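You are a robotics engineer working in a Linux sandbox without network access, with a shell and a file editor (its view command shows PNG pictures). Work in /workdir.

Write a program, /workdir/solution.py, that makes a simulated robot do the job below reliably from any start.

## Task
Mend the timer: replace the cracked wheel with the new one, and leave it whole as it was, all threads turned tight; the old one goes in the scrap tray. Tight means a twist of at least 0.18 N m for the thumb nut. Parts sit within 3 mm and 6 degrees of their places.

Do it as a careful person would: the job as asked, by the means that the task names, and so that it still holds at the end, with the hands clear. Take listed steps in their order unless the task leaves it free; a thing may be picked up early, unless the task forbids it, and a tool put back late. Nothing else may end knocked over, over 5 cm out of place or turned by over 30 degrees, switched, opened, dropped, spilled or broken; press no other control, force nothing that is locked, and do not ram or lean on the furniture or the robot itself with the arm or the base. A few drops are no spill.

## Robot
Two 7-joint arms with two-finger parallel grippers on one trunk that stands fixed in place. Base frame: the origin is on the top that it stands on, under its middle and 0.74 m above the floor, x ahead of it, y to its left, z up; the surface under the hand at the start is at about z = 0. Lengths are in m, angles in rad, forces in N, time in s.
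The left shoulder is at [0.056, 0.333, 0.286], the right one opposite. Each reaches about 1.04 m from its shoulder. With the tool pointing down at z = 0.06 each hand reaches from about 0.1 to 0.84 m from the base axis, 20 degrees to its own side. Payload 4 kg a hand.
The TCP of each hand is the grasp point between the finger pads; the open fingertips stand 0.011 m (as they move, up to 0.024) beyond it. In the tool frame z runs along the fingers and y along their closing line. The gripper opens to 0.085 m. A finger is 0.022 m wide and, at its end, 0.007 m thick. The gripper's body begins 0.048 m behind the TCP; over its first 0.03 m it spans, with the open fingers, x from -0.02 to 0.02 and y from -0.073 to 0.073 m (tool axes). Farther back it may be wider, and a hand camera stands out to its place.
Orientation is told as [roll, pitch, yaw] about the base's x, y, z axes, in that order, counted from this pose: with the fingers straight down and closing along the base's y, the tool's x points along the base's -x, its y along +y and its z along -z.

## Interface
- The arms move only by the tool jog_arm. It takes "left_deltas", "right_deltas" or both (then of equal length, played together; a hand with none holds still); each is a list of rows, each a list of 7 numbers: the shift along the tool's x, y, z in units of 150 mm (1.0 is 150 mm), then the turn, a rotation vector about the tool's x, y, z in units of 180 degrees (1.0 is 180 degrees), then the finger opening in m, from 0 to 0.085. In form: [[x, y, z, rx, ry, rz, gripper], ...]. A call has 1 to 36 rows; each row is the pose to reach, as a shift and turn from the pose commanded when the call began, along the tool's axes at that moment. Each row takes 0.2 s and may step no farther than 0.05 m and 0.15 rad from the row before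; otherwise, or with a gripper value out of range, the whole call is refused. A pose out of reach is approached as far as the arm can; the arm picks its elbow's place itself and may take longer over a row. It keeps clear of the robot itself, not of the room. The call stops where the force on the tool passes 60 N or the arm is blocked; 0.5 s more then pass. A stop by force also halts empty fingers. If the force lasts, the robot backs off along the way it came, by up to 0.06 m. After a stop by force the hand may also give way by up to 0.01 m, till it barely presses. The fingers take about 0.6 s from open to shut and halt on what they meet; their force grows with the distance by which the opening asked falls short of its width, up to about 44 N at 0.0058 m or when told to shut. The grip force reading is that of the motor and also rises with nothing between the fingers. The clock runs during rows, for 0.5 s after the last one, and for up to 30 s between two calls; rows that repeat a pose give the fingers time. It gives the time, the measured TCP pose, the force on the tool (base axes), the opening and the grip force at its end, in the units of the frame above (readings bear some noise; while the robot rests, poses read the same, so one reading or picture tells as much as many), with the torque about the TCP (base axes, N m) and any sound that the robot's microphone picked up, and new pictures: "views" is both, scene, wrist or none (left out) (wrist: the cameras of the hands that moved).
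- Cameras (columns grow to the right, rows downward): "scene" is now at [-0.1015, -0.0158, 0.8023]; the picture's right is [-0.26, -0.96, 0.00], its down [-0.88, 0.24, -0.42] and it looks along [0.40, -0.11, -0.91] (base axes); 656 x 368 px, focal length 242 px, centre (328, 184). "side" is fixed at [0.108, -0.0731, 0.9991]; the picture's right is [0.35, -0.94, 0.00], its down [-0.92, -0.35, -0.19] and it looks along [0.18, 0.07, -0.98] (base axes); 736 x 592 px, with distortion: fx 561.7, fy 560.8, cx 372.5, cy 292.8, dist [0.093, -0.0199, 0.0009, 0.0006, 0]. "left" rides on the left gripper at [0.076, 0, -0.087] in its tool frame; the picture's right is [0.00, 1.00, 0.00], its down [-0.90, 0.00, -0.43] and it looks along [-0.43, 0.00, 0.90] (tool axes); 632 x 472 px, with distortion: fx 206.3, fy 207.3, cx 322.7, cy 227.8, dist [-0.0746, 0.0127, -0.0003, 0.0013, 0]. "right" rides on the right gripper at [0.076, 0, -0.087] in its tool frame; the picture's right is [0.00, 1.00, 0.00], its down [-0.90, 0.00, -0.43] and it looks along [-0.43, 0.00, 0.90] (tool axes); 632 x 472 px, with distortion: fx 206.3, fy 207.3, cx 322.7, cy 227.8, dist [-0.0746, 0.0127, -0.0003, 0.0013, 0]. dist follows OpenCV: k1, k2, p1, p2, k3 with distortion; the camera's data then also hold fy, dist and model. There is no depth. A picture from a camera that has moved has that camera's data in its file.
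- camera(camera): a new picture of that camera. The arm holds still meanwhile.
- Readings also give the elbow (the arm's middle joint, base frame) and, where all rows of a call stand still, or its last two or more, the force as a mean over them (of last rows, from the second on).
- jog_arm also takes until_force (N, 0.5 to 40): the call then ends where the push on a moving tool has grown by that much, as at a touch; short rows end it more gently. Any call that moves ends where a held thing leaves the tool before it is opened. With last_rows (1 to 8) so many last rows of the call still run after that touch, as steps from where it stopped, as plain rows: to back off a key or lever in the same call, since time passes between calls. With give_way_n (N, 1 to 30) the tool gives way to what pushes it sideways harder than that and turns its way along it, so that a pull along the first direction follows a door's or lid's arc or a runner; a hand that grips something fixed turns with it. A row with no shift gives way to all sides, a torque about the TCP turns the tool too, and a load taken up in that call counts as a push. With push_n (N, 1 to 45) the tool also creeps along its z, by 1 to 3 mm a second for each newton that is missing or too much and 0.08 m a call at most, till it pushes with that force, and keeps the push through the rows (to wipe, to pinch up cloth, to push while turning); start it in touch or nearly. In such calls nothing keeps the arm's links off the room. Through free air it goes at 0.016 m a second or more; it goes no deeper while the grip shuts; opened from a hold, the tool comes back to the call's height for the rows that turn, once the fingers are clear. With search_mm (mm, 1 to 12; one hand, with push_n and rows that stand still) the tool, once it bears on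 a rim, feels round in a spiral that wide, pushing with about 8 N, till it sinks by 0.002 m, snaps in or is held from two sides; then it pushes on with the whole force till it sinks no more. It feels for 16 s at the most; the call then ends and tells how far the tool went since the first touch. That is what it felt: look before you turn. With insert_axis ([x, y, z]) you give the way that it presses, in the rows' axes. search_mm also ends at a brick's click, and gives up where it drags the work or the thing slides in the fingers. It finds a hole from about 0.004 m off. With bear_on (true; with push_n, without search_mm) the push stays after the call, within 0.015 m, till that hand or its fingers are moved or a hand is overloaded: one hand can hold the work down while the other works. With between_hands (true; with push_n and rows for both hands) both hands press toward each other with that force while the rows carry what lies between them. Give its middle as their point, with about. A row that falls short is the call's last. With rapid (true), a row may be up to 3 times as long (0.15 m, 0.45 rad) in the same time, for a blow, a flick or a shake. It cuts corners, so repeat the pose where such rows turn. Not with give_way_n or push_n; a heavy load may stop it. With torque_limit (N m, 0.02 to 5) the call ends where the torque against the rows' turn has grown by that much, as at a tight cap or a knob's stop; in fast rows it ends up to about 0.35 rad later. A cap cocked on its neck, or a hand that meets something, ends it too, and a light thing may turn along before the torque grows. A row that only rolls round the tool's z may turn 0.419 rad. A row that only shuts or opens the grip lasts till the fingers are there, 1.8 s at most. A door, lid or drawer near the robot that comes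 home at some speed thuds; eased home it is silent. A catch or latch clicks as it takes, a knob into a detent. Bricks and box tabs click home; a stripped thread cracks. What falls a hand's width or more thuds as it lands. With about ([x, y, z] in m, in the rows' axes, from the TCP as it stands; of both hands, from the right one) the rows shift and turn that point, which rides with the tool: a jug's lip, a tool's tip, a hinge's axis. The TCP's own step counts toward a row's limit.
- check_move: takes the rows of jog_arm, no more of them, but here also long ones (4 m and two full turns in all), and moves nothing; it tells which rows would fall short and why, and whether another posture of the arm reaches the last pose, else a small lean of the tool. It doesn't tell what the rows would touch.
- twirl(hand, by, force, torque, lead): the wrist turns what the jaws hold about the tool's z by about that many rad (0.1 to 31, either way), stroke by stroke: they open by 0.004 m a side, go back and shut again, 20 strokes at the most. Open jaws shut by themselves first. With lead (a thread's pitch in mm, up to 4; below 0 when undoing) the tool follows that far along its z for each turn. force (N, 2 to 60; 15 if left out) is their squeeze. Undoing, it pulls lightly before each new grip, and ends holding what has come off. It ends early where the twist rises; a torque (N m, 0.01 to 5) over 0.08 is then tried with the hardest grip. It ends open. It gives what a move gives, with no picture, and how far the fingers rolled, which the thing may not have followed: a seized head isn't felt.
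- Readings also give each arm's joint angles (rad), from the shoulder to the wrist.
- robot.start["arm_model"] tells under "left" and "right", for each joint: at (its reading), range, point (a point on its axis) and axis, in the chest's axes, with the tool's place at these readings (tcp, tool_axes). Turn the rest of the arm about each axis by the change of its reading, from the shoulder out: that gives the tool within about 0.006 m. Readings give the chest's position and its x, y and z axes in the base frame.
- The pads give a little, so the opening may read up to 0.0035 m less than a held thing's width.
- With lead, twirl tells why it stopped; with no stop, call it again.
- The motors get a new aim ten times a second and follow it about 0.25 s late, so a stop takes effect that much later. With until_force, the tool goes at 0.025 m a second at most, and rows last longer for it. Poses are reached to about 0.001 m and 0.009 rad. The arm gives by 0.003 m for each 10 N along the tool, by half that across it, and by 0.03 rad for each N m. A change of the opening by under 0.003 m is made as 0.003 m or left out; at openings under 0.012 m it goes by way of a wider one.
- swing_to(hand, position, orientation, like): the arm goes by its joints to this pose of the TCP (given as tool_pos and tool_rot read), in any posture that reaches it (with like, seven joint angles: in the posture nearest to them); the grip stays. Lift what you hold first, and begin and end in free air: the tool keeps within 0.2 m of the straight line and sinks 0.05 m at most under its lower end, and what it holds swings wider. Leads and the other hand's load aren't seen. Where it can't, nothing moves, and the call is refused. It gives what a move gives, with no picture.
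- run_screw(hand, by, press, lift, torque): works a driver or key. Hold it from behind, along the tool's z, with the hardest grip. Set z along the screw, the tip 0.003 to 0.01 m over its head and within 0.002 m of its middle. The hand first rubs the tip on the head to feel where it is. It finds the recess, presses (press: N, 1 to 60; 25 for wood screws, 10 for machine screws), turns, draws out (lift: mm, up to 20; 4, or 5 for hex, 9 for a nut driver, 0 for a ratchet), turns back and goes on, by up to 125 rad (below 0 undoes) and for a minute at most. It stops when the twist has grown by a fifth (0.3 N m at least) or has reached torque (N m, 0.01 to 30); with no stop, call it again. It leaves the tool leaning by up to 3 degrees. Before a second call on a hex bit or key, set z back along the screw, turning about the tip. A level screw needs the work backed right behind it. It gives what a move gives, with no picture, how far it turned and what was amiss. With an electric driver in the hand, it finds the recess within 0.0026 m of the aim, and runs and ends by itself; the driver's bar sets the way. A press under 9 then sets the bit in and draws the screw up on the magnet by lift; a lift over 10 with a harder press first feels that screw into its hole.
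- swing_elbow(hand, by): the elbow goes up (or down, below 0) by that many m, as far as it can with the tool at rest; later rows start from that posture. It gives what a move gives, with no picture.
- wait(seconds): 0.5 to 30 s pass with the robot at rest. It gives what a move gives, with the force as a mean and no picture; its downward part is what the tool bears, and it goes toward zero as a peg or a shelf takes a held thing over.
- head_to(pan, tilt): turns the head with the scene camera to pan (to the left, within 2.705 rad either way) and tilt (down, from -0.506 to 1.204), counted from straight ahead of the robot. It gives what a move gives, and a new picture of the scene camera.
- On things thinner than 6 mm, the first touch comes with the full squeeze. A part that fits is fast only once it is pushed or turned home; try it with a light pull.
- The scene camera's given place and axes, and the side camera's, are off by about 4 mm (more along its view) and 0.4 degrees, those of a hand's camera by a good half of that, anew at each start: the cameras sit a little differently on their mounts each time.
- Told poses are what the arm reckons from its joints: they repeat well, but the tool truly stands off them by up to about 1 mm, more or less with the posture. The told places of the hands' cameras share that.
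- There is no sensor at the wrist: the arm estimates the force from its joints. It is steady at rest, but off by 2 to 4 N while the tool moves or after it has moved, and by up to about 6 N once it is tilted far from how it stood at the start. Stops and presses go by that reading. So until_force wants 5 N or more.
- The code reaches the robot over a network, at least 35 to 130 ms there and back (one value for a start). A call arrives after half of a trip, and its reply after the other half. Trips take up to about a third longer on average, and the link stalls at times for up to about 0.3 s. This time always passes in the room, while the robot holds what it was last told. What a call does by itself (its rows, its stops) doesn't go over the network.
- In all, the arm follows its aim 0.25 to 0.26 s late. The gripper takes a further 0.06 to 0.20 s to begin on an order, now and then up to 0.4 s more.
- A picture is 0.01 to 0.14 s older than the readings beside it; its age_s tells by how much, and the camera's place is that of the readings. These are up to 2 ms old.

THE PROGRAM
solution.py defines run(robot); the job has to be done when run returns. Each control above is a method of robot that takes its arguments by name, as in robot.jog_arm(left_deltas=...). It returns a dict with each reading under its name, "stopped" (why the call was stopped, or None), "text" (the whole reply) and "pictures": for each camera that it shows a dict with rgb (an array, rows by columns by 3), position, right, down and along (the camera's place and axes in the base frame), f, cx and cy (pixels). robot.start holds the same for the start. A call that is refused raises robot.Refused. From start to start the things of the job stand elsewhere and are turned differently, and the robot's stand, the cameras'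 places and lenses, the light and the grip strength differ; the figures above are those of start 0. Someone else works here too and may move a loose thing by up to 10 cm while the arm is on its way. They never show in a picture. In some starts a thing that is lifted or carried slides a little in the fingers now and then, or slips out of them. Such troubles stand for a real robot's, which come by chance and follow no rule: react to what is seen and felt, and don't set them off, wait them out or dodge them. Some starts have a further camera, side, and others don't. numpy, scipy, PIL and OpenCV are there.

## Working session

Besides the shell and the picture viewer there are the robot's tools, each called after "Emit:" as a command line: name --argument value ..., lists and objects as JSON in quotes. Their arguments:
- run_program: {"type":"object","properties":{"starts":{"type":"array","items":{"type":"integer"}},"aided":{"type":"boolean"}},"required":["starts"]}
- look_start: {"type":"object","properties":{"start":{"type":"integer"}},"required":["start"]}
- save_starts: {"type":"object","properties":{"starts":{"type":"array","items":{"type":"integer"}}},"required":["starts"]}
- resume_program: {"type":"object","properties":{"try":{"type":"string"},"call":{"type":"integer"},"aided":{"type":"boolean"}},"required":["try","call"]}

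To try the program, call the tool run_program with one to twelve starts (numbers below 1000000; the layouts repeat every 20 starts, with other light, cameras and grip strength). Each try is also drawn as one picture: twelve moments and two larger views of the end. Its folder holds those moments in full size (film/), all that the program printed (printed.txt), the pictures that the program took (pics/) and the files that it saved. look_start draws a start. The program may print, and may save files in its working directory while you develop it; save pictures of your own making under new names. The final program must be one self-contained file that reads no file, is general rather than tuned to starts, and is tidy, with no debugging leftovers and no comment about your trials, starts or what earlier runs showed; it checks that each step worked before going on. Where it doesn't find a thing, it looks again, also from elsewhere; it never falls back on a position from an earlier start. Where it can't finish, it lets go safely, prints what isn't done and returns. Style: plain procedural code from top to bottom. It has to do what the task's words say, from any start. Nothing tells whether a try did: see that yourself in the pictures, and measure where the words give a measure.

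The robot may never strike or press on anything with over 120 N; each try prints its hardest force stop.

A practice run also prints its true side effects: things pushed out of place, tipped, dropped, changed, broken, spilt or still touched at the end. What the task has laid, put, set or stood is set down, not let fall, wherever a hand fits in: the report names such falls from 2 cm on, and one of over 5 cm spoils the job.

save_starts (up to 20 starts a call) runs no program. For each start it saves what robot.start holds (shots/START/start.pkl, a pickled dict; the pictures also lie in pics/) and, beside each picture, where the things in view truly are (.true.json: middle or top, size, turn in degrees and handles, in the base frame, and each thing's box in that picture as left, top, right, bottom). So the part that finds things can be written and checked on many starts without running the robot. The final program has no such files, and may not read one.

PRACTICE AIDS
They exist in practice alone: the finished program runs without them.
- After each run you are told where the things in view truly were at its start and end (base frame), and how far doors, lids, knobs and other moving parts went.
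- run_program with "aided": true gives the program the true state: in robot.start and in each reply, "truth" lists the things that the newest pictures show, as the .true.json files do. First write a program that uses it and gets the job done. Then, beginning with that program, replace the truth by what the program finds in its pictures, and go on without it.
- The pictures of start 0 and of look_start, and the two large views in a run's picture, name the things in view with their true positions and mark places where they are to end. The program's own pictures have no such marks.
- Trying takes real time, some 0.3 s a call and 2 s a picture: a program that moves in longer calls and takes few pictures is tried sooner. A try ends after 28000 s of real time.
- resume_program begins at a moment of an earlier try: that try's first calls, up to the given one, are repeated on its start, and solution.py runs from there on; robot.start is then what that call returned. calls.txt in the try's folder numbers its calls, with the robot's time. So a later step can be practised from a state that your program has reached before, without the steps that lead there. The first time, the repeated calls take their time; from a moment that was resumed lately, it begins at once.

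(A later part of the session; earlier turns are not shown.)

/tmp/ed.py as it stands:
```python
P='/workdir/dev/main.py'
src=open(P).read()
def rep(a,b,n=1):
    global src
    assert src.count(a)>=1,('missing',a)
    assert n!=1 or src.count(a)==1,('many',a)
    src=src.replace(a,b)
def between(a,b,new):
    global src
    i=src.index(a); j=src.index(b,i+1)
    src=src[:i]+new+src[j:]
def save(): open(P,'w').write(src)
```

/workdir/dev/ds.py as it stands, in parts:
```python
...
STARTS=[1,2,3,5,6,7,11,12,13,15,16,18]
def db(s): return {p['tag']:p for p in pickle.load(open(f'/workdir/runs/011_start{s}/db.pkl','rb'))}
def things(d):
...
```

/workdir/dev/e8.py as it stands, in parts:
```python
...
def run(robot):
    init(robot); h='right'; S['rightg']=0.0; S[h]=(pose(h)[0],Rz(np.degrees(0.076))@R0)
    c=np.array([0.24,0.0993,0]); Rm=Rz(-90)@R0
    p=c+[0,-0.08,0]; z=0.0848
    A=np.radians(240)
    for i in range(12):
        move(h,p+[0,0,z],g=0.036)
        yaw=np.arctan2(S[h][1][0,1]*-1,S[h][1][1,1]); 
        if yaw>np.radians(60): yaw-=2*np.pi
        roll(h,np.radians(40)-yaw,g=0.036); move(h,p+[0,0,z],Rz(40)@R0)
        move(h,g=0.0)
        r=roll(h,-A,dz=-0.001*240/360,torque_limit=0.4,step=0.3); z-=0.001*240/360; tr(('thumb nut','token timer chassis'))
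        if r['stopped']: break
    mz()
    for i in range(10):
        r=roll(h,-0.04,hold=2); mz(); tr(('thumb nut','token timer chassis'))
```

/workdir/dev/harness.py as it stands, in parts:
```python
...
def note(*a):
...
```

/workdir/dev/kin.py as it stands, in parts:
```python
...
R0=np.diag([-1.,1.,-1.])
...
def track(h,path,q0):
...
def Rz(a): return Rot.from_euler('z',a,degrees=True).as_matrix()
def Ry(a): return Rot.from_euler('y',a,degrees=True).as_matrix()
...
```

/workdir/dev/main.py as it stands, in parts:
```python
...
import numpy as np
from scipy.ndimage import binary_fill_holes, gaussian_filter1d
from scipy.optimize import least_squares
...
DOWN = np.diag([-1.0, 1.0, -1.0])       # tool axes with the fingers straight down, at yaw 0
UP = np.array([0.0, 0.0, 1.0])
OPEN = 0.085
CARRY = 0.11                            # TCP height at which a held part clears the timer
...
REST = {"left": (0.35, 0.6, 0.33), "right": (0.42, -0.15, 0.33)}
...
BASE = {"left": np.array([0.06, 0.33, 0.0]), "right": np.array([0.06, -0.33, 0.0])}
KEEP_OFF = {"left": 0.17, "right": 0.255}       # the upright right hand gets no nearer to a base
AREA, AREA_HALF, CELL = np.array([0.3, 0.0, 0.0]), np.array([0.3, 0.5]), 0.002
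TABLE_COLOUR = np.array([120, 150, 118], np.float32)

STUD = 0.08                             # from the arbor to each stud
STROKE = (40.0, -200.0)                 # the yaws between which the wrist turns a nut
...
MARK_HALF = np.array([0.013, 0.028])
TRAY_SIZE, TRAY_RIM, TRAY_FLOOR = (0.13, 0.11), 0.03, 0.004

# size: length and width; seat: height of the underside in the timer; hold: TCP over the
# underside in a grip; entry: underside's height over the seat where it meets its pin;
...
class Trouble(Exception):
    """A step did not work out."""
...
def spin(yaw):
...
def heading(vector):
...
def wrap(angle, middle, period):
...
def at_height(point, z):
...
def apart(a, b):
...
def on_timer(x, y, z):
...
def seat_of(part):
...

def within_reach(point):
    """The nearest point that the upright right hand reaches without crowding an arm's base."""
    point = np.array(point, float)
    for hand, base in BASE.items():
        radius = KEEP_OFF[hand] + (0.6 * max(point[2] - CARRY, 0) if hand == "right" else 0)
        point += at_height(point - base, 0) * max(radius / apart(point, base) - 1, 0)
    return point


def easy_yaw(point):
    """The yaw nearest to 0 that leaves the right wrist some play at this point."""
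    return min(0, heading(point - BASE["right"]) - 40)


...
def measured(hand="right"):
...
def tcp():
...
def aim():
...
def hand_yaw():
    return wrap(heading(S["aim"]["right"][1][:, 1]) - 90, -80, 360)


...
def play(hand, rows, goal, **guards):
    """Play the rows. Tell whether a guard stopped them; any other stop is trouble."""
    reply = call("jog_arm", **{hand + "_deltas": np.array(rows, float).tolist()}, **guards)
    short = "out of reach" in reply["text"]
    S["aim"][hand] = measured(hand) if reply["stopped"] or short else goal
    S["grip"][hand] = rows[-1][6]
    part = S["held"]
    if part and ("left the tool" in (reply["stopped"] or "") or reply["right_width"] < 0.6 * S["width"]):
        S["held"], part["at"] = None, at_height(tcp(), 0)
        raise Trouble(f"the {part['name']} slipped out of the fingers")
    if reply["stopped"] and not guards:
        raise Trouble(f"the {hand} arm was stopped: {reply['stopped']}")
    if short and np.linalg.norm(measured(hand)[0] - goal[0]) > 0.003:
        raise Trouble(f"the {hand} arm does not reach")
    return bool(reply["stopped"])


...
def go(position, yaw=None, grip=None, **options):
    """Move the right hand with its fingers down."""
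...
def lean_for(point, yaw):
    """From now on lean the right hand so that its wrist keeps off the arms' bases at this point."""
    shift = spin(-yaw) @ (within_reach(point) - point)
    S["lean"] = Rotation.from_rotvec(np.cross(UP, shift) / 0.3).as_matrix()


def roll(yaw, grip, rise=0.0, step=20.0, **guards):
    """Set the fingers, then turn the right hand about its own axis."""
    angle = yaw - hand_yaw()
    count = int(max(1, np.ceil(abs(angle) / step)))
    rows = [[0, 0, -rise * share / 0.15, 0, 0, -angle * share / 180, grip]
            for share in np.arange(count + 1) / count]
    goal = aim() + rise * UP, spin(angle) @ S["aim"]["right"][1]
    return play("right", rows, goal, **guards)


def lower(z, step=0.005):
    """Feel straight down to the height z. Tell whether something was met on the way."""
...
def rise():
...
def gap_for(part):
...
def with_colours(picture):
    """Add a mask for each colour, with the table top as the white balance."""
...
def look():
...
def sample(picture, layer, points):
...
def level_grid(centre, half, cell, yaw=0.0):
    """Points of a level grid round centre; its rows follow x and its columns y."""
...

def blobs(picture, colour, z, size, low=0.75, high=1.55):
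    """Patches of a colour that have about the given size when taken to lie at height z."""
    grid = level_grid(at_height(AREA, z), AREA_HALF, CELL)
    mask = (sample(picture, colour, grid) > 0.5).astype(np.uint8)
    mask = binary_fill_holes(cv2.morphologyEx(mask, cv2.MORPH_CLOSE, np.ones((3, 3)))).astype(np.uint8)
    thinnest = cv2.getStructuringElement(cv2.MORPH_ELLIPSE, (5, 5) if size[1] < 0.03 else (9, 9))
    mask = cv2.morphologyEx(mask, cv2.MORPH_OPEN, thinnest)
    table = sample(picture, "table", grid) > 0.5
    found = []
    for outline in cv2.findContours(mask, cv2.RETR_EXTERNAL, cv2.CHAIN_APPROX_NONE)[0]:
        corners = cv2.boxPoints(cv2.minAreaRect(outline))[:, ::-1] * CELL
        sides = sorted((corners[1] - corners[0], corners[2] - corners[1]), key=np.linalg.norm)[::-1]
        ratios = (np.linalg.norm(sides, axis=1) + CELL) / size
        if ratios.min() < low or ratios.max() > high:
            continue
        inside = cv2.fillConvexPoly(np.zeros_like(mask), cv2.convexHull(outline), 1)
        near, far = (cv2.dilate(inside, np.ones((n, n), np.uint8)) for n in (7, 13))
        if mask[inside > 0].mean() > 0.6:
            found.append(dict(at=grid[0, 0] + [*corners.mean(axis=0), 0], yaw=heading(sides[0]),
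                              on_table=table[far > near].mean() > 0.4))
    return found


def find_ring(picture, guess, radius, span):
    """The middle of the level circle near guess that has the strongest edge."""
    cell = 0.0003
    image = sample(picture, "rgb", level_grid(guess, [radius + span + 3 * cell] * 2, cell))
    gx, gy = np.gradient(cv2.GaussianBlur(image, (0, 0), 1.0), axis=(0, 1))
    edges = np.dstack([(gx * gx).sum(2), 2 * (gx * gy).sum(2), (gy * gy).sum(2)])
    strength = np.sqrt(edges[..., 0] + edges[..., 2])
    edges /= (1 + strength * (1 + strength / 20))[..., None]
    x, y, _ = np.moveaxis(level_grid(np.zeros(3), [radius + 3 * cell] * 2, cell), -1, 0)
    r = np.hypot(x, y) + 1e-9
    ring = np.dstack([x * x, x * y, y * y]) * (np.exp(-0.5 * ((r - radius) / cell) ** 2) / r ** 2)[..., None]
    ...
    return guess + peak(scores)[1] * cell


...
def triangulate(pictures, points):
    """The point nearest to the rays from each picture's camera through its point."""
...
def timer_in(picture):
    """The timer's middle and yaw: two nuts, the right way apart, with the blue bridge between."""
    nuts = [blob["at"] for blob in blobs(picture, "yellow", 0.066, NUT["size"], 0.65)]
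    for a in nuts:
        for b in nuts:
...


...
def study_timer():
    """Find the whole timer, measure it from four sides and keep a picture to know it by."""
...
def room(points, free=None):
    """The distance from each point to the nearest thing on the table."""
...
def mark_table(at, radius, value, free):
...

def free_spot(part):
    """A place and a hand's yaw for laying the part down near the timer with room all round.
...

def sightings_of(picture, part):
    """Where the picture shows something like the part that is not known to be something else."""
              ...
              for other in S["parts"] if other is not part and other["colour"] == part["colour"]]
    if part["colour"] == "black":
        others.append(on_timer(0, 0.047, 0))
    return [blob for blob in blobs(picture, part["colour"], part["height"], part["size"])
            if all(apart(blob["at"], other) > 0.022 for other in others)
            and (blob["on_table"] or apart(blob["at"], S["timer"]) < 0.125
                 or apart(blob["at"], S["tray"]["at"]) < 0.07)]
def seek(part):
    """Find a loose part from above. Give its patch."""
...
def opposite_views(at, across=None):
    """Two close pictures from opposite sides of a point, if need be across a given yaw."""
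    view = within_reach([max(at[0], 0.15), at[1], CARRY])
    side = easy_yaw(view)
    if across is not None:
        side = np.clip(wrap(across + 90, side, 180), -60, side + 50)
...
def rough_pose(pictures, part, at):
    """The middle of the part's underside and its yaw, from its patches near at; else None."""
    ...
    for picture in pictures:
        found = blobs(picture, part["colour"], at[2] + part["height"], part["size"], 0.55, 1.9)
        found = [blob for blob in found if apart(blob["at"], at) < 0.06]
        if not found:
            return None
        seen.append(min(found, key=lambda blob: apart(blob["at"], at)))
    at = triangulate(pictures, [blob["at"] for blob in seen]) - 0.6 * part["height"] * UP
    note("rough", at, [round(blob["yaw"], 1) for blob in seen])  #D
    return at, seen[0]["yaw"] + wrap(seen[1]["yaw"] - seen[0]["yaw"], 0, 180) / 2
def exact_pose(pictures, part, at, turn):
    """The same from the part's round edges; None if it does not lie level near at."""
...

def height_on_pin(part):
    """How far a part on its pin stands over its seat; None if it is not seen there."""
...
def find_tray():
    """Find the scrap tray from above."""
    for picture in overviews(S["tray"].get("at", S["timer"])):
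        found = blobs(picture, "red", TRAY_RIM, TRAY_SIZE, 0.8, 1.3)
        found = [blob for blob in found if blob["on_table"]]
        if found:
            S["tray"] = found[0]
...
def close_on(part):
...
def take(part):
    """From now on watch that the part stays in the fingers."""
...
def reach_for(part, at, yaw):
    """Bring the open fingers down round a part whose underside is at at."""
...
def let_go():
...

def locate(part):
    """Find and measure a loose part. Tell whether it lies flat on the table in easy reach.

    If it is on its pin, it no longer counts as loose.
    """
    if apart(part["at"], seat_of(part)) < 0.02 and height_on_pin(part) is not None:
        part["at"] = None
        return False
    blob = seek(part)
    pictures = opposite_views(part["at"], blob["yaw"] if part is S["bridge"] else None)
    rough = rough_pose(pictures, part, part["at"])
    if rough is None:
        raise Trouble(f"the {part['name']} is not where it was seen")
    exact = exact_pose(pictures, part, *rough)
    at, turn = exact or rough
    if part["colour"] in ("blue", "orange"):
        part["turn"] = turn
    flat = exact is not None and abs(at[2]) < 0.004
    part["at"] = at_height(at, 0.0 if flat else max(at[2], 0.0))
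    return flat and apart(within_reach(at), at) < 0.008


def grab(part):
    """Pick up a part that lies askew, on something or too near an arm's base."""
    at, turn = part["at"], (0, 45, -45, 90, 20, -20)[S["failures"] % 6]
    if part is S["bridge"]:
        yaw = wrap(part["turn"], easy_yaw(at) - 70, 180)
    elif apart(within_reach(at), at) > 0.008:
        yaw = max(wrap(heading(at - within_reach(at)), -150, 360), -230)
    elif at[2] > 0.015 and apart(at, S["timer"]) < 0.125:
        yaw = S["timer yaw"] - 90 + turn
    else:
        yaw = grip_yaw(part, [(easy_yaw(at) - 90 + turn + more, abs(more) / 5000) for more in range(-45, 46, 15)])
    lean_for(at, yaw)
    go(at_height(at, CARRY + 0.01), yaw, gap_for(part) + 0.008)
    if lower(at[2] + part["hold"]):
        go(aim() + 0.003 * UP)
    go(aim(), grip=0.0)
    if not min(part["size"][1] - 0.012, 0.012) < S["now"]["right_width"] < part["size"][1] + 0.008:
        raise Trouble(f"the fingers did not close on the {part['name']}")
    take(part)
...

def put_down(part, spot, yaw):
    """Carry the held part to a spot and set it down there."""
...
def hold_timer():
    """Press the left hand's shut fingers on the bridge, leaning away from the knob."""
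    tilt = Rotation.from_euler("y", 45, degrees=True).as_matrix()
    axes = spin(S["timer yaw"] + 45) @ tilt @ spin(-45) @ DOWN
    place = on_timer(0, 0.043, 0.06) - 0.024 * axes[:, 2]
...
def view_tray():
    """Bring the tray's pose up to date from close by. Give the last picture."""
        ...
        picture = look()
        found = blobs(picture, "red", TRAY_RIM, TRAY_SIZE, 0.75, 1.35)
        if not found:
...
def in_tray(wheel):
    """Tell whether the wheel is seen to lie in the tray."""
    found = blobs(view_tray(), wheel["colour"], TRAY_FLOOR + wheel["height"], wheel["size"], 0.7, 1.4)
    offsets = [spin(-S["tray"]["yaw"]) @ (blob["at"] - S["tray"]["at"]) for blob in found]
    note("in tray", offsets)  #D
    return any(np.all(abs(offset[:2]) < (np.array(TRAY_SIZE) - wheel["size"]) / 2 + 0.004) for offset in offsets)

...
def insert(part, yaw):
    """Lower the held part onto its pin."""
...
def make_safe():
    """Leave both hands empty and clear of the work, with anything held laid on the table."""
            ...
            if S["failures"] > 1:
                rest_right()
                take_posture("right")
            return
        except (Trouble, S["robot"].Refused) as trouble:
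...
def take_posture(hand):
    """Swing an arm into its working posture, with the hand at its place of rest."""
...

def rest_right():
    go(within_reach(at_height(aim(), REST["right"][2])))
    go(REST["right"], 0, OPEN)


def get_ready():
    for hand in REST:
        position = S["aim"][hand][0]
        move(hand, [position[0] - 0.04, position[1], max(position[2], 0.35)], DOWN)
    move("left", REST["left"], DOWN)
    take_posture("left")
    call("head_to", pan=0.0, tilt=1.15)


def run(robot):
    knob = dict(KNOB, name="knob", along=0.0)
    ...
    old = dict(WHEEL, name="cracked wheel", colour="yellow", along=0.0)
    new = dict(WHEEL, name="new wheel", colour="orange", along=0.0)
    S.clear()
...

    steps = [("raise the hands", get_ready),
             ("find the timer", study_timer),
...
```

```bash
cd /workdir && cat > /tmp/e4.py <<'E'
exec(open('/tmp/ed.py').read())
rep('''KEEP_OFF = {"left": 0.17, "right": 0.255}       # the upright right hand gets no nearer to a base
''','''KEEP_OFF = {"left": 0.17, "right": 0.255}       # the upright right hand gets no nearer to a base
REACH = 0.69                            # and no farther from its own
''')
between('def within_reach(point):','def easy_yaw','''def within_reach(point):
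    """The nearest point that the upright right hand reaches without crowding an arm's base."""
    point, high = np.array(point, float), max(point[2] - CARRY, 0)
    for base, least, most in ((BASE["left"], KEEP_OFF["left"], np.inf),
                              (BASE["right"], KEEP_OFF["right"] + 0.6 * high, REACH - 0.27 * high)):
        distance = apart(point, base)
        point += at_height(point - base, 0) * (np.clip(distance, least, most) / distance - 1)
    return point


''')
rep('''    return wrap(heading(S["aim"]["right"][1][:, 1]) - 90, -80, 360)
''','''    """The right hand's yaw, in the turn that its last joint stands in."""
    wrist = np.degrees(S["now"]["right_joint angles"][6] - 1.7)
    return wrap(heading(S["aim"]["right"][1][:, 1]) - 90, wrist, 360)
''')
rep('''    if short and np.linalg.norm(measured(hand)[0] - goal[0]) > 0.003:
''','''    position, axes = measured(hand)
    if short and (np.linalg.norm(position - goal[0]) > 0.003 or np.linalg.norm(axes - goal[1]) > 0.1):
''')
rep('''    """From now on lean the right hand so that its wrist keeps off the arms' bases at this point."""''','''    """From now on lean the right hand so that its wrist stays within reach at this point."""''')
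rep('''def roll(yaw, grip''','''def pitch(angle):
    """A lean about the fingers' closing line; above 0 the wrist goes ahead and the camera up."""
    return Rotation.from_euler("y", angle, degrees=True).as_matrix()


def roll(yaw, grip''')
rep('''    tilt = Rotation.from_euler("y", 45, degrees=True).as_matrix()
    axes = spin(S["timer yaw"] + 45) @ tilt @ spin(-45) @ DOWN''','''    axes = spin(S["timer yaw"] + 45) @ pitch(45) @ spin(-45) @ DOWN''')
between('def blobs(','def find_ring','''def blobs(picture, colour, z, least, most):
    """Patches of a colour whose length and width, taken at height z, lie between least and most.

    A thing that stands alone on the table is taken with its whole outline, glints included.
    """
    grid = level_grid(at_height(AREA, z), AREA_HALF, CELL)
    coloured, table = (sample(picture, layer, grid) > 0.5 for layer in (colour, "table"))
    alone = binary_opening(~table, disc(3))
    filled = binary_opening(binary_fill_holes(binary_closing(coloured, disc(5))), disc(0.6 * least[1] / CELL))
    found = []
    for mask in (alone, filled):
        for outline in cv2.findContours(mask.astype(np.uint8), cv2.RETR_LIST, cv2.CHAIN_APPROX_NONE)[0]:
            corners = cv2.boxPoints(cv2.minAreaRect(outline))[:, ::-1].astype(float) * CELL
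            sides = sorted((corners[1] - corners[0], corners[2] - corners[1]), key=np.linalg.norm)[::-1]
            size, at = np.linalg.norm(sides, axis=1) + CELL, grid[0, 0] + [*corners.mean(axis=0), 0]
            if any(size < least) or any(size > most) or any(apart(at, blob["at"]) < 0.015 for blob in found):
                continue
            inside = cv2.fillConvexPoly(np.zeros(mask.shape, np.uint8), cv2.convexHull(outline), 1)
            near, far = (cv2.dilate(inside, disc(cells)) for cells in (7, 13))
            if mask[inside > 0].mean() > 0.7 and coloured[inside > 0].mean() > 0.3:
                found.append(dict(at=at, yaw=heading(sides[0]), size=size, alone=mask is alone,
                                  on_table=table[far > near].mean() > 0.4))
    return found


def disc(cells):
    return cv2.getStructuringElement(cv2.MORPH_ELLIPSE, (max(int(cells) // 2 * 2 + 1, 3),) * 2)


def patches(picture, part, z, most=1.6):
    """Patches that may be the part, lying any way up with its middle at height z."""
    size = np.array(part["size"])
    return blobs(picture, part["colour"], z, [0.75 * size[0], 0.8 * part["narrow"]], most * size)


def trays(picture):
    return blobs(picture, "red", TRAY_RIM, 0.77 * TRAY_SIZE, 1.33 * TRAY_SIZE)


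''')
rep('from scipy.ndimage import binary_fill_holes, gaussian_filter1d','from scipy.ndimage import binary_closing, binary_fill_holes, binary_opening, gaussian_filter1d')
rep('TRAY_SIZE, TRAY_RIM, TRAY_FLOOR = (0.13, 0.11), 0.03, 0.004','TRAY_SIZE, TRAY_RIM, TRAY_FLOOR = np.array([0.13, 0.11]), 0.03, 0.004')
between('# size: length and width;','S = {}','''# size: length and width; narrow: least width from above, however it lies; seat: height of the
# underside in the timer; hold: TCP over the underside in a grip; entry: underside's height over
# the seat where it meets its pin; slack: its height there when just set on; yaw: the hand's yaw
# at the seat; rings: (place along the part, radius) of its round edges.
NUT = dict(colour="yellow", size=(0.0255, 0.0255), narrow=0.014, height=0.014, seat=0.054,
           hold=0.027, entry=0.013, slack=0.0065, yaw=STROKE[0], rings=((0.0, 0.01255),))
KNOB = dict(colour="black", size=(0.0344, 0.0344), narrow=0.021, height=0.021, seat=0.055,
            hold=0.027, entry=0.012, slack=0.0015, yaw=55.0, rings=((0.0, 0.0171),))
BRIDGE = dict(colour="blue", size=(0.19, 0.04), narrow=0.03, height=0.008, seat=0.046,
              hold=0.0245, entry=0.021, slack=0.0, yaw=-90.0, rings=((STUD, 0.0042), (-STUD, 0.0042)))
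WHEEL = dict(size=(0.052, 0.052), narrow=0.014, height=0.014, seat=0.03,
             hold=0.024, entry=0.037, slack=0.0, yaw=-90.0, rings=((0.0, 0.0256),))

''')
rep('''blobs(picture, "yellow", 0.066, NUT["size"], 0.65)]''','''patches(picture, NUT, 0.064)]''')
rep('''blobs(picture, part["colour"], part["height"], part["size"])
''','''patches(picture, part, part["height"] / 2)
''')
rep('''        found = blobs(picture, part["colour"], at[2] + part["height"], part["size"], 0.55, 1.9)
        found = [blob for blob in found if apart(blob["at"], at) < 0.06]
''','''        found = [blob for blob in patches(picture, part, at[2] + part["height"] / 2, 2.0)
                 if apart(blob["at"], at) < 0.06]
''')
rep('''    at = triangulate(pictures, [blob["at"] for blob in seen]) - 0.6 * part["height"] * UP
    note("rough", at, [round(blob["yaw"], 1) for blob in seen])  #D''','''    at = triangulate(pictures, [blob["at"] for blob in seen]) - part["height"] / 2 * UP
    note("rough", at, [(round(blob["yaw"]), blob["size"], blob["alone"]) for blob in seen])  #D''')
rep('''        found = blobs(picture, "red", TRAY_RIM, TRAY_SIZE, 0.8, 1.3)
        found = [blob for blob in found if blob["on_table"]]
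''','''        found = [blob for blob in trays(picture) if blob["on_table"]]
''')
rep('''blobs(picture, "red", TRAY_RIM, TRAY_SIZE, 0.75, 1.35)''','trays(picture)')
rep('''blobs(view_tray(), wheel["colour"], TRAY_FLOOR + wheel["height"], wheel["size"], 0.7, 1.4)''','''patches(view_tray(), wheel, TRAY_FLOOR + wheel["height"] / 2)''')
rep('(np.array(TRAY_SIZE) - wheel["size"])','(TRAY_SIZE - wheel["size"])')
rep('''    side = easy_yaw(view)
    if across''','''    side = easy_yaw(view) + (0, 0, 40, -35)[S["failures"] % 4]
    if across''')
between('def rest_right():','def get_ready','''def rest_right():
    """Take the right hand up and away, by its joints if the straight way fails."""
    try:
        go(within_reach(at_height(aim(), REST["right"][2])))
        go(REST["right"], 0, OPEN)
    except Trouble:
        if tcp()[2] < CARRY + 0.05:
            raise
    take_posture("right")


''')
rep('''                rest_right()
                take_posture("right")
''','''                rest_right()
''')
save()
E
python /tmp/e4.py && dev/build && cat > /tmp/o4.py <<'E'
import sys; sys.path.insert(0,'/workdir/dev')
from ds import *
import main as M, time
M.note=lambda *a:None
S=M.S
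np.set_printoptions(precision=3,suppress=True,linewidth=200)
for s in STARTS:
    d=db(s); th=things(d); p=M.with_colours(d['high']); t0=time.time()
    t=M.timer_in(p); tr=M.trays(p); w=M.patches(p,dict(M.WHEEL,colour='orange'),0.007); k=M.patches(p,M.KNOB,0.01); n=M.patches(p,M.NUT,0.007); o=M.patches(p,dict(M.WHEEL,colour='yellow'),0.007)
    near=lambda l:[(b['at'][:2]-t[0][:2]).round(3).tolist() for b in l if b['on_table'] or M.apart(b['at'],t[0])<0.125]
    print(s,t[0][:2]-th['token timer chassis'][0]['centre'][:2],[(b['at'][:2]-th['scrap tray'][0]['centre'][:2],b['alone']) for b in tr],[(b['at'][:2]-th['new wheel'][0]['centre'][:2],b['alone']) for b in w if b['on_table']],'K',near(k),'N',len(near(n)),'O',near(o),round(time.time()-t0,2))
E
python /tmp/o4.py; python - <<'E'
import re
src=open('/workdir/dev/main.py').read()
i=src.index('def free_spot'); print(src[i:src.index('def sightings_of')])
E
```

```text
1196 solution.py
1 [0.002 0.002] [(array([0.002, 0.006]), True)] [(array([0.001, 0.   ]), True)] K [[0.289, -0.298]] N 2 O [] 0.18
2 [ 0.002 -0.001] [(array([0.001, 0.004]), True)] [(array([ 0.002, -0.003]), True)] K [] N 2 O [] 0.17
3 [ 0.001 -0.002] [(array([0.001, 0.004]), True)] [(array([ 0.001, -0.003]), True)] K [[0.287, -0.299]] N 2 O [] 0.17
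5 [-0.001 -0.002] [(array([-0.004,  0.003]), True)] [(array([-0.002, -0.001]), True)] K [] N 2 O [] 0.17
6 [ 0.003 -0.004] [(array([0.003, 0.004]), True)] [(array([ 0.005, -0.002]), True)] K [] N 2 O [] 0.33
7 [0.005 0.001] [(array([0.006, 0.004]), True)] [(array([0.006, 0.001]), True)] K [[0.287, -0.284]] N 2 O [] 0.18
11 [-0.002 -0.001] [(array([-0.002,  0.004]), True)] [(array([-0.004, -0.003]), True)] K [] N 2 O [] 0.17
12 [ 0.003 -0.004] [(array([ 0.002, -0.004]), True)] [(array([ 0.004, -0.005]), True)] K [[-0.193, -0.054]] N 2 O [] 0.18
13 [-0.    -0.001] [(array([-0.001,  0.005]), True)] [(array([-0.001, -0.003]), True)] K [[-0.192, -0.161]] N 2 O [] 0.18
15 [-0.003  0.001] [(array([-0.003,  0.004]), True)] [(array([-0.002, -0.002]), True)] K [] N 2 O [] 0.18
16 [-0.001 -0.003] [(array([-0.001, -0.003]), True)] [(array([-0.   , -0.005]), True)] K [[-0.143, -0.109]] N 2 O [] 0.18
18 [ 0.    -0.001] [(array([-0.002,  0.004]), True)] [(array([-0.002, -0.001]), True)] K [] N 2 O [] 0.17
def free_spot(part):
    """A place and a hand's yaw for laying the part down near the timer with room all round.

    The way there keeps off anything as large as the leaflet, and the bridge keeps its room.
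    """
    free, bridge = S["free"].copy(), S["bridge"]
    if part is not bridge and bridge["at"] is None:
        spot, yaw = free_spot(bridge)
        for along in np.linspace(-0.075, 0.075, 9):
            mark_table(spot + spin(yaw) @ [along, 0, 0], 0.022, 0, free)
    spots = level_grid(AREA, (0.14, 0.32), 0.01).reshape(-1, 3)
    right, left = (np.linalg.norm(spots - BASE[hand], axis=1) for hand in ("right", "left"))
    spots = spots[(right > KEEP_OFF["right"] + 0.01) & (right < 0.67) & (left > KEEP_OFF["left"] + 0.02)]
    ways = S["timer"] + np.linspace(0.3, 1, 12)[:, None, None] * (spots - S["timer"])
    not_large = cv2.distanceTransform(1 - S["free"], cv2.DIST_L2, 5) * CELL < 0.095
    spots = spots[room(ways, not_large.astype(np.uint8)).min(axis=0) > 0.095 + 0.05]
    distance = np.linalg.norm(spots - on_timer(0, part["along"], 0), axis=1)
    options = []
    for yaw in (-90, -135, -45, 0) if part is bridge else (-90,):
        reach = max(part["size"][0] / 2 - 0.02, 0)
        ends = [room(spots + spin(yaw) @ [share * reach, 0, 0], free) + 0.015 for share in (-1, -0.5, 0.5, 1)]
        clear = np.min([room(spots, free), *ends], axis=0)
        cost = distance + 20 * np.maximum(0.062 - clear, 0) + (0.1 if yaw != -90 else 0)
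        options += [(cost[index], spots[index], yaw) for index in np.flatnonzero(clear > 0.04)]
    if not options:
        raise Trouble(f"there is no room to lay the {part['name']} down")
    _, spot, yaw = min(options, key=lambda option: option[0])
    return spot, wrap(yaw, easy_yaw(spot) - 70, 180) if part is bridge else easy_yaw(spot)


def grip_yaw(part, choices):
    """Of the (yaw, cost) choices, the yaw that leaves the hand the most room round the part."""
    free = mark_table(part["at"], part["size"][1] / 2 + 0.009, 1, S["free"].copy())
    yaws, costs = np.array(choices, float).T
    finger = gap_for(part) / 2 + 0.004
    outline = [(0, finger, 0), (0, -finger, 0), (0, 0.07, 0), (0, -0.07, 0), (-0.09, 0, 0)]
    points = np.array([part["at"] + np.array(outline) @ spin(yaw).T for yaw in yaws])
    lack = np.maximum(0.025 - room(points, free), 0) @ [4, 4, 0.5, 0.5, 0.5]
    mast = np.hypot(np.maximum(points[..., 0] - 0.045, 0), points[..., 1]).min(axis=1)
    note("grip_yaw", yaws[(costs + lack + 10 * np.maximum(0.07 - mast, 0)).argmin()], "lack", lack.min(), "mast", mast.max())  #D
    return yaws[(costs + lack + 10 * np.maximum(0.07 - mast, 0)).argmin()]
```

```bash
cd /workdir && cat > /tmp/k.py <<'E'
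import sys; sys.path.insert(0,'/workdir/dev')
from kin import *
from multiprocessing import Pool
np.set_printoptions(precision=1,suppress=True,linewidth=200)
q0=[0.16,0.25,-0.39,1.52,0.1,1.39,2.58]
def f(a):
    c,yaw=a; p=np.array([*c,0.11]); out=[]
    qa,e=track('right',[(p,Rz(yaw/2)@R0),(p,Rz(yaw)@R0)],q0)
    for t in (52,-35):
        q,e=track('right',[(p,Rz(yaw)@Ry(t)@R0),(p-[0,0,.08],Rz(yaw)@Ry(t)@R0)],qa)
        bad=e>1e-3 or q[3]>2.45 or abs(q[5])>1.95 or q[3]<0.4 or abs(q[6])>2.95
        out.append('x' if bad else 'o')
    return ''.join(out)
yaws=(0,-30,-60,-90,-120,-150,-180,-210)
cs=[(x,y) for x in (0.18,0.25,0.32,0.4) for y in (-0.2,-0.1,0,0.1,0.2)if np.hypot(x-.06,y+.33)>.255]
with Pool(8) as P: r=P.map(f,[(c,y) for c in cs for y in yaws])
print(yaws)
for i,c in enumerate(cs): print(c,round(np.hypot(c[0]-.06,c[1]+.33),2),round(np.degrees(np.arctan2(c[1]+.33,c[0]-.06))),r[i*8:i*8+8])
E
nproc; time python /tmp/k.py
```

```text
2
(0, -30, -60, -90, -120, -150, -180, -210)
(0.18, -0.1) 0.26 62 ['ox', 'oo', 'xo', 'xo', 'xo', 'xo', 'xo', 'oo']
(0.18, 0) 0.35 70 ['oo', 'oo', 'oo', 'xo', 'xo', 'xo', 'oo', 'oo']
(0.18, 0.1) 0.45 74 ['oo', 'oo', 'oo', 'xo', 'xo', 'oo', 'oo', 'oo']
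(0.18, 0.2) 0.54 77 ['oo', 'oo', 'oo', 'oo', 'oo', 'oo', 'oo', 'oo']
(0.25, -0.1) 0.3 50 ['ox', 'oo', 'oo', 'xo', 'xo', 'xo', 'xo', 'oo']
(0.25, 0) 0.38 60 ['oo', 'oo', 'oo', 'xo', 'xo', 'xo', 'oo', 'oo']
(0.25, 0.1) 0.47 66 ['oo', 'oo', 'oo', 'oo', 'xo', 'oo', 'oo', 'oo']
(0.25, 0.2) 0.56 70 ['oo', 'oo', 'oo', 'ox', 'ox', 'oo', 'oo', 'oo']
(0.32, -0.2) 0.29 27 ['ox', 'ox', 'oo', 'oo', 'xo', 'xo', 'xo', 'xo']
(0.32, -0.1) 0.35 41 ['ox', 'oo', 'oo', 'oo', 'xo', 'xo', 'xo', 'oo']
(0.32, 0) 0.42 52 ['oo', 'oo', 'oo', 'oo', 'xo', 'xo', 'oo', 'oo']
(0.32, 0.1) 0.5 59 ['oo', 'oo', 'oo', 'oo', 'xo', 'oo', 'oo', 'oo']
(0.32, 0.2) 0.59 64 ['xo', 'oo', 'oo', 'ox', 'ox', 'ox', 'oo', 'oo']
(0.4, -0.2) 0.36 21 ['ox', 'oo', 'oo', 'oo', 'xo', 'xo', 'xo', 'oo']
(0.4, -0.1) 0.41 34 ['oo', 'oo', 'oo', 'oo', 'xo', 'xo', 'xo', 'oo']
(0.4, 0) 0.47 44 ['oo', 'oo', 'oo', 'oo', 'xo', 'xo', 'oo', 'oo']
(0.4, 0.1) 0.55 52 ['xo', 'oo', 'oo', 'oo', 'ox', 'oo', 'oo', 'oo']
(0.4, 0.2) 0.63 57 ['xo', 'oo', 'ox', 'ox', 'ox', 'ox', 'ox', 'oo']
real	0m57.803s
user	1m54.461s
sys	0m0.067s
```

```bash
cd /workdir && cat > /tmp/e5.py <<'E'
exec(open('/tmp/ed.py').read())
rep('''STUD = 0.08 ''','''TIP = (-30.0, 55.0)                     # the hand's leans before and after tipping a part over
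BODY = np.array([(x, y, z) for xs, half, z in (((-0.02, 0.02), 0.07, -0.05), ((0.095,), 0.025, -0.075),
                                               ((-0.045, 0.045), 0.04, -0.15), ((-0.045, 0.045), 0.04, -0.25))
                 for x in xs for y in (-half, 0, half)])    # gripper, camera and wrist in tool axes

STUD = 0.08 ''')
between('def free_spot(part):','def sightings_of','''def mark_part(part, at, yaw, value, free):
    reach = max(part["size"][0] - part["size"][1], 0) / 2
    for along in np.linspace(-reach, reach, 9):
        mark_table(at + spin(yaw) @ [along, 0, 0], part["size"][1] / 2 + 0.009, value, free)
    return free


def crowding(positions, axes):
    """How much room the hand's body lacks at each of these TCP positions."""
    over_parts = mark_table(S["tray"]["at"], 0.1, 1, S["free"].copy())
    for part in S["parts"]:
        if part["at"] is not None:
            mark_part(part, part["at"], part["turn"], 1, over_parts)
    over_chassis = mark_table(S["timer"], 0.14, 1, over_parts.copy())
    over_bridge = over_chassis.copy()
    mark_part(BRIDGE, S["timer"], S["timer yaw"] + 90, 0, over_chassis)
    points = np.asarray(positions)[..., None, :] + BODY @ axes.T
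    rooms = np.select([points[..., 2] < 0.042, points[..., 2] < 0.085],
                      [room(points), room(points, over_chassis)], room(points, over_bridge))
    mast = np.hypot(np.maximum(points[..., 0] - 0.045, 0), points[..., 1])
    return np.maximum(0.015 - rooms, 0).sum(axis=-1) + 5 * np.maximum(0.05 - mast, 0).sum(axis=-1)


def open_spots():
    """Places in easy reach whose way from the timer keeps off anything as large as the leaflet."""
    spots = level_grid(AREA, (0.14, 0.32), 0.01).reshape(-1, 3)
    right, left = (np.linalg.norm(spots - BASE[hand], axis=1) for hand in ("right", "left"))
    spots = spots[(right > KEEP_OFF["right"] + 0.01) & (right < REACH - 0.02) & (left > KEEP_OFF["left"] + 0.02)]
    ways = S["timer"] + np.linspace(0.3, 1, 12)[:, None, None] * (spots - S["timer"])
    not_large = cv2.distanceTransform(1 - S["free"], cv2.DIST_L2, 5) * CELL < 0.095
    return spots[room(ways, not_large.astype(np.uint8)).min(axis=0) > 0.095 + 0.05]


def free_spot(part):
    """A place and a hand's yaw for laying the part down near the timer with room all round."""
    free, bridge, spots = S["free"].copy(), S["bridge"], open_spots()
    if part is not bridge and bridge["at"] is None:
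        mark_part(bridge, *free_spot(bridge), 0, free)
    if part["at"] is not None and apart(part["at"], S["timer"]) > 0.15:
        mark_part(part, part["at"], part["turn"], 1, free)
    distance = np.linalg.norm(spots - on_timer(0, part["along"], 0), axis=1)
    distance += 3 * np.maximum(np.linalg.norm(spots - BASE["right"], axis=1) - (REACH - 0.11), 0)
    options = []
    for yaw in (-90, -135, -45, 0) if part is bridge else (-90,):
        reach = max(part["size"][0] / 2 - 0.02, 0)
        ends = [room(spots + spin(yaw) @ [share * reach, 0, 0], free) + 0.015 for share in (-1, -0.5, 0.5, 1)]
        clear = np.min([room(spots, free), *ends], axis=0)
        cost = distance + 20 * np.maximum(0.062 - clear, 0) + (0.1 if yaw != -90 else 0)
        options += [(cost[index], spots[index], yaw) for index in np.flatnonzero(clear > 0.04)]
    if not options:
        raise Trouble(f"there is no room to lay the {part['name']} down")
    _, spot, yaw = min(options, key=lambda option: option[0])
    return spot, wrap(yaw, easy_yaw(spot) - 70, 180) if part is bridge else easy_yaw(spot)


def tipping_spot(part):
    """A place and a yaw at which the hand has room to lean to either side of the arm."""
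    free, spots = mark_part(part, part["at"], 0, 1, S["free"].copy()), open_spots()
    outward = spots - BASE["right"]
    options = []
    for yaw in range(-90, -10, 10):
        sideways = abs(np.degrees(np.arctan2(outward[:, 1], outward[:, 0])) - 100 - yaw) < 12
        usable = spots[sideways & (abs(np.linalg.norm(outward, axis=1) - 0.44) < 0.12) & (room(spots, free) > 0.04)]
        lack = sum(crowding(usable + part["hold"] * UP, spin(yaw) @ pitch(angle) @ DOWN) for angle in TIP)
        cost = 5 * lack + np.maximum(0.08 - room(usable, free), 0)
        options += [(value, spot, yaw) for value, spot in zip(cost, usable)]
    if not options:
        raise Trouble(f"there is no room to turn the {part['name']} over")
    note("tipping spot", min(options, key=lambda option: option[0]))  #D
    return min(options, key=lambda option: option[0])[1:]


def grip_yaw(part, choices):
    """Of the (yaw, cost) choices, the yaw that leaves the hand the most room round the part."""
    free = mark_part(part, part["at"], 0, 1, S["free"].copy())
    fingers = np.array([(x, y * (gap_for(part) / 2 + 0.004), 0) for x in (-0.01, 0.01) for y in (-1, 1)])
    costs = [cost + 2 * np.maximum(0.02 - room(part["at"] + fingers @ spin(yaw).T, free), 0).sum()
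             + crowding(part["at"] + part["hold"] * UP, spin(yaw) @ DOWN) for yaw, cost in choices]
    note("grip_yaw", choices[np.argmin(costs)], min(costs))  #D
    return choices[np.argmin(costs)][0]


''')
rep('''    if part["colour"] == "black":
        others.append(on_timer(0, 0.047, 0))
''','')
rep('''            if all(apart(blob["at"], other) > 0.022 for other in others)
''','''            if all(apart(blob["at"], other) > 0.022 for other in others) and apart(blob["at"], MAST) > 0.07
''')
rep('''KEEP_OFF = {''','''MAST = np.array([0.04, 0.0, 0.0])
KEEP_OFF = {''')
rep('''np.maximum(points[..., 0] - 0.045, 0)''','''np.maximum(points[..., 0] - MAST[0], 0)''')
rep('''def height_on_pin(part):''','''def edge_yaw(part, at):
    """The yaw of the axis of a round part that stands on its edge, seen from above; else None."""
    yaw = easy_yaw(at)
    go(within_reach(at_height(at, CARRY) + spin(yaw) @ [0.076, 0, 0]), yaw, OPEN, rest=1)
    found = patches(look(), part, part["size"][0] * 0.6)
    note("from above", [(blob["at"], round(blob["yaw"]), blob["size"], blob["alone"]) for blob in found if apart(blob["at"], at) < 0.03])  #D
    for blob in found:
        if apart(blob["at"], at) < 0.02 and blob["size"][1] < 0.82 * part["size"][1]:
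            return blob["yaw"] + 90
    return None


def upside_down(pictures, part, at):
    return S.pop("force flip", False)


def height_on_pin(part):''')
between('def locate(part):','def put_down','''def locate(part):
    """Find and measure a loose part, and tell how it lies. On its pin it no longer counts as loose."""
    if apart(part["at"], seat_of(part)) < 0.02 and height_on_pin(part) is not None:
        part["at"] = None
        return "on its pin"
    blob = seek(part)
    pictures = opposite_views(part["at"], blob["yaw"] if part is S["bridge"] else None)
    rough = rough_pose(pictures, part, part["at"])
    if rough is None or not -0.012 < rough[0][2] < 0.08:
        raise Trouble(f"the {part['name']} is not where it was seen")
    exact = exact_pose(pictures, part, *rough)
    at, turn = exact or rough
    if part["colour"] in ("blue", "orange"):
        part["turn"] = turn
    on_table = rough[0][2] < part["size"][1] / 2 and part is not S["bridge"] and not over_timer(at)
    part["at"] = at_height(at, 0.0 if on_table else max(at[2], 0.0))
    if on_table and (exact is None or rough[0][2] > 0.002):
        axis = edge_yaw(part, rough[0])
        if axis is not None:
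            part["at"], part["turn"] = at_height(rough[0], 0), axis
            return "on edge"
    if exact is None or abs(at[2]) > 0.003 or apart(within_reach(at), at) > 0.008:
        return "awkwardly"
    part["at"] = at_height(at, 0)
    return "upside down" if upside_down(pictures, part, part["at"]) else "flat"


def over_timer(point):
    return np.all(abs(spin(-S["timer yaw"]) @ (point - S["timer"]))[:2] < [0.07, 0.105])


def grab(part, yaw):
    """Pick up a part whose place is only roughly known, feeling the way down and up."""
    along = spin(yaw) @ S["lean"] @ DOWN[:, 2]
    target = part["at"] + (part["hold"] - 0.002) * UP - 0.012 * at_height(along, 0)
    go(at_height(target, CARRY + 0.01), yaw, gap_for(part) + 0.008)
    if lower(target[2] + 0.008) or lower(target[2], 0.002):
        go(aim() + 0.003 * UP)
    go(aim(), grip=0.0)
    if not min(part["narrow"], part["size"][1]) - 0.003 < S["now"]["right_width"] < part["size"][1] + 0.008:
        raise Trouble(f"the fingers did not close on the {part['name']}")
    take(part)
    part["skew"] = yaw - part["turn"]
    if go(aim() + 0.03 * UP, step=0.005, until_force=10):
        lower(target[2])
        let_go()
        raise Trouble(f"the {part['name']} is caught on something")
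    go(at_height(aim(), CARRY + 0.03))


def tip_over(part, spot, yaw):
    """Set the held part down with the hand leaning, so that it comes to lie on its next side."""
    go(at_height(spot, aim()[2]), yaw)
    S["lean"] = pitch(TIP[1])
    put_down(part, spot, yaw)
    go(aim())


def lay_out(part, lies):
    """Bring a part that does not lie flat and free a step nearer to that."""
    at, turn = part["at"], (0, 45, 90, -45, 20, -20)[S["failures"] % 6]
    if part is S["bridge"]:
        yaw = wrap(part["turn"], easy_yaw(at) - 70, 180)
    elif lies == "on edge":
        yaw = wrap(part["turn"] + 90 * (S["failures"] % 3 == 2), -70, 180)
    elif apart(within_reach(at), at) > 0.008:
        base = BASE["left"] if apart(at, BASE["left"]) < KEEP_OFF["left"] else BASE["right"]
        yaw = max(wrap(heading(base - at), -150, 360), -230)
    elif over_timer(at):
        yaw = S["timer yaw"] - 90 + turn
    else:
        yaw = grip_yaw(part, [(easy_yaw(at) - more, abs(more - 90 - turn) / 5000) for more in range(0, 181, 15)])
    lean_for(at, yaw)
    grab(part, yaw)
    if lies == "upside down":
        spot, yaw = tipping_spot(part)
        put_down(part, spot, yaw)
        S["lean"] = pitch(TIP[0])
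        grab(part, yaw)
        tip_over(part, spot, yaw)
    elif lies == "on edge" and S["now"]["right_width"] > 0.85 * part["size"][1]:
        tip_over(part, *tipping_spot(part))
    else:
        put_down(part, *free_spot(part))


def fetch(part):
    """Find a loose part and pick it up, unless it is on its pin. Tell whether it is held."""
    for _ in range(6):
        lies = locate(part)
        note("LIES", part["name"], lies, part["at"])  #D
        if lies == "on its pin":
            return False
        if lies == "flat":
            break
        lay_out(part, lies)
    else:
        raise Trouble(f"the {part['name']} still lies {lies}")
    easy = easy_yaw(part["at"])
    if part is S["bridge"]:
        yaw = wrap(part["turn"], easy - 70, 180)
    elif part["colour"] == "orange":
        skews = [(wrap(part["turn"] + skew, -90, 180), abs(skew) / 2000) for skew in range(-30, 31, 5)]
        turned = [(yaw + 180 * np.sign(-90 - yaw), cost + 0.01) for yaw, cost in skews]
        yaw = grip_yaw(part, [option for option in skews + turned if -225 < option[0] < easy + 40])
    else:
        yaw = grip_yaw(part, [(easy - turn, turn / 5000) for turn in range(0, 181, 15)])
    part["skew"] = wrap(yaw - part["turn"], *((-120, 360) if part["colour"] == "black" else (0, 180)))
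    reach_for(part, part["at"], yaw)
    close_on(part)
    take(part)
    position, axes = measured()
    part["offset"] = (part["at"] - position) @ axes[:, 0]
    rise()
    return True


''')
between('def run(robot):','    steps = [','''def begin(robot):
    """Note the robot's state and the parts of the job."""
    knob = dict(KNOB, name="knob", along=0.0)
    nuts = [dict(NUT, name="right nut", along=-STUD), dict(NUT, name="left nut", along=STUD)]
    bridge = dict(BRIDGE, name="bridge", along=0.0)
    old = dict(WHEEL, name="cracked wheel", colour="yellow", along=0.0)
    new = dict(WHEEL, name="new wheel", colour="orange", along=0.0)
    S.clear()
    S.update(robot=robot, now=robot.start, held=None, lean=np.eye(3), tray={}, failures=0,
             parts=[knob, *nuts, bridge, old, new], bridge=bridge)
    S["left out"] = []
    S["aim"] = {hand: measured(hand) for hand in REST}
    S["grip"] = {hand: OPEN for hand in REST}
    for part in S["parts"]:
        part.update(at=None, turn=0.0, skew=0.0)        # at is None while it is in the timer
    new["at"] = AREA
    return S["parts"]


def run(robot):
    knob, right_nut, left_nut, bridge, old, new = begin(robot)
''')
rep('nuts[0]','right_nut',2); rep('nuts[1]','left_nut',2)
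save()
E
python /tmp/e5.py && cat > dev/t_flip.py <<'E'
def attempt(name, f, *a):
    for S["failures"] in range(7):
        note("=====", name)
        try:
            f(*a); S["failures"] = 0; return True
        except (Trouble, S["robot"].Refused) as t:
            print(name, t); note("!!!!!", t); S["failures"] += 1; make_safe()
    return False
def _run(robot):
    knob, rn, ln, bridge, old, new = begin(robot)
    get_ready(); study_timer(); find_tray(); seek(new)
    attempt("knob off", remove, knob, pull_off)
    attempt("nut off", remove, rn, unscrew)
    def relay(part):
        fetch(part); put_down(part, *free_spot(part))
    for part in (new, knob, rn):
        S["force flip"] = True
        attempt("flip " + part["name"], relay, part)
    attempt("nut on", screw_on, rn)
E
dev/build dev/t_flip.py
```

```text
1315 solution.py
```

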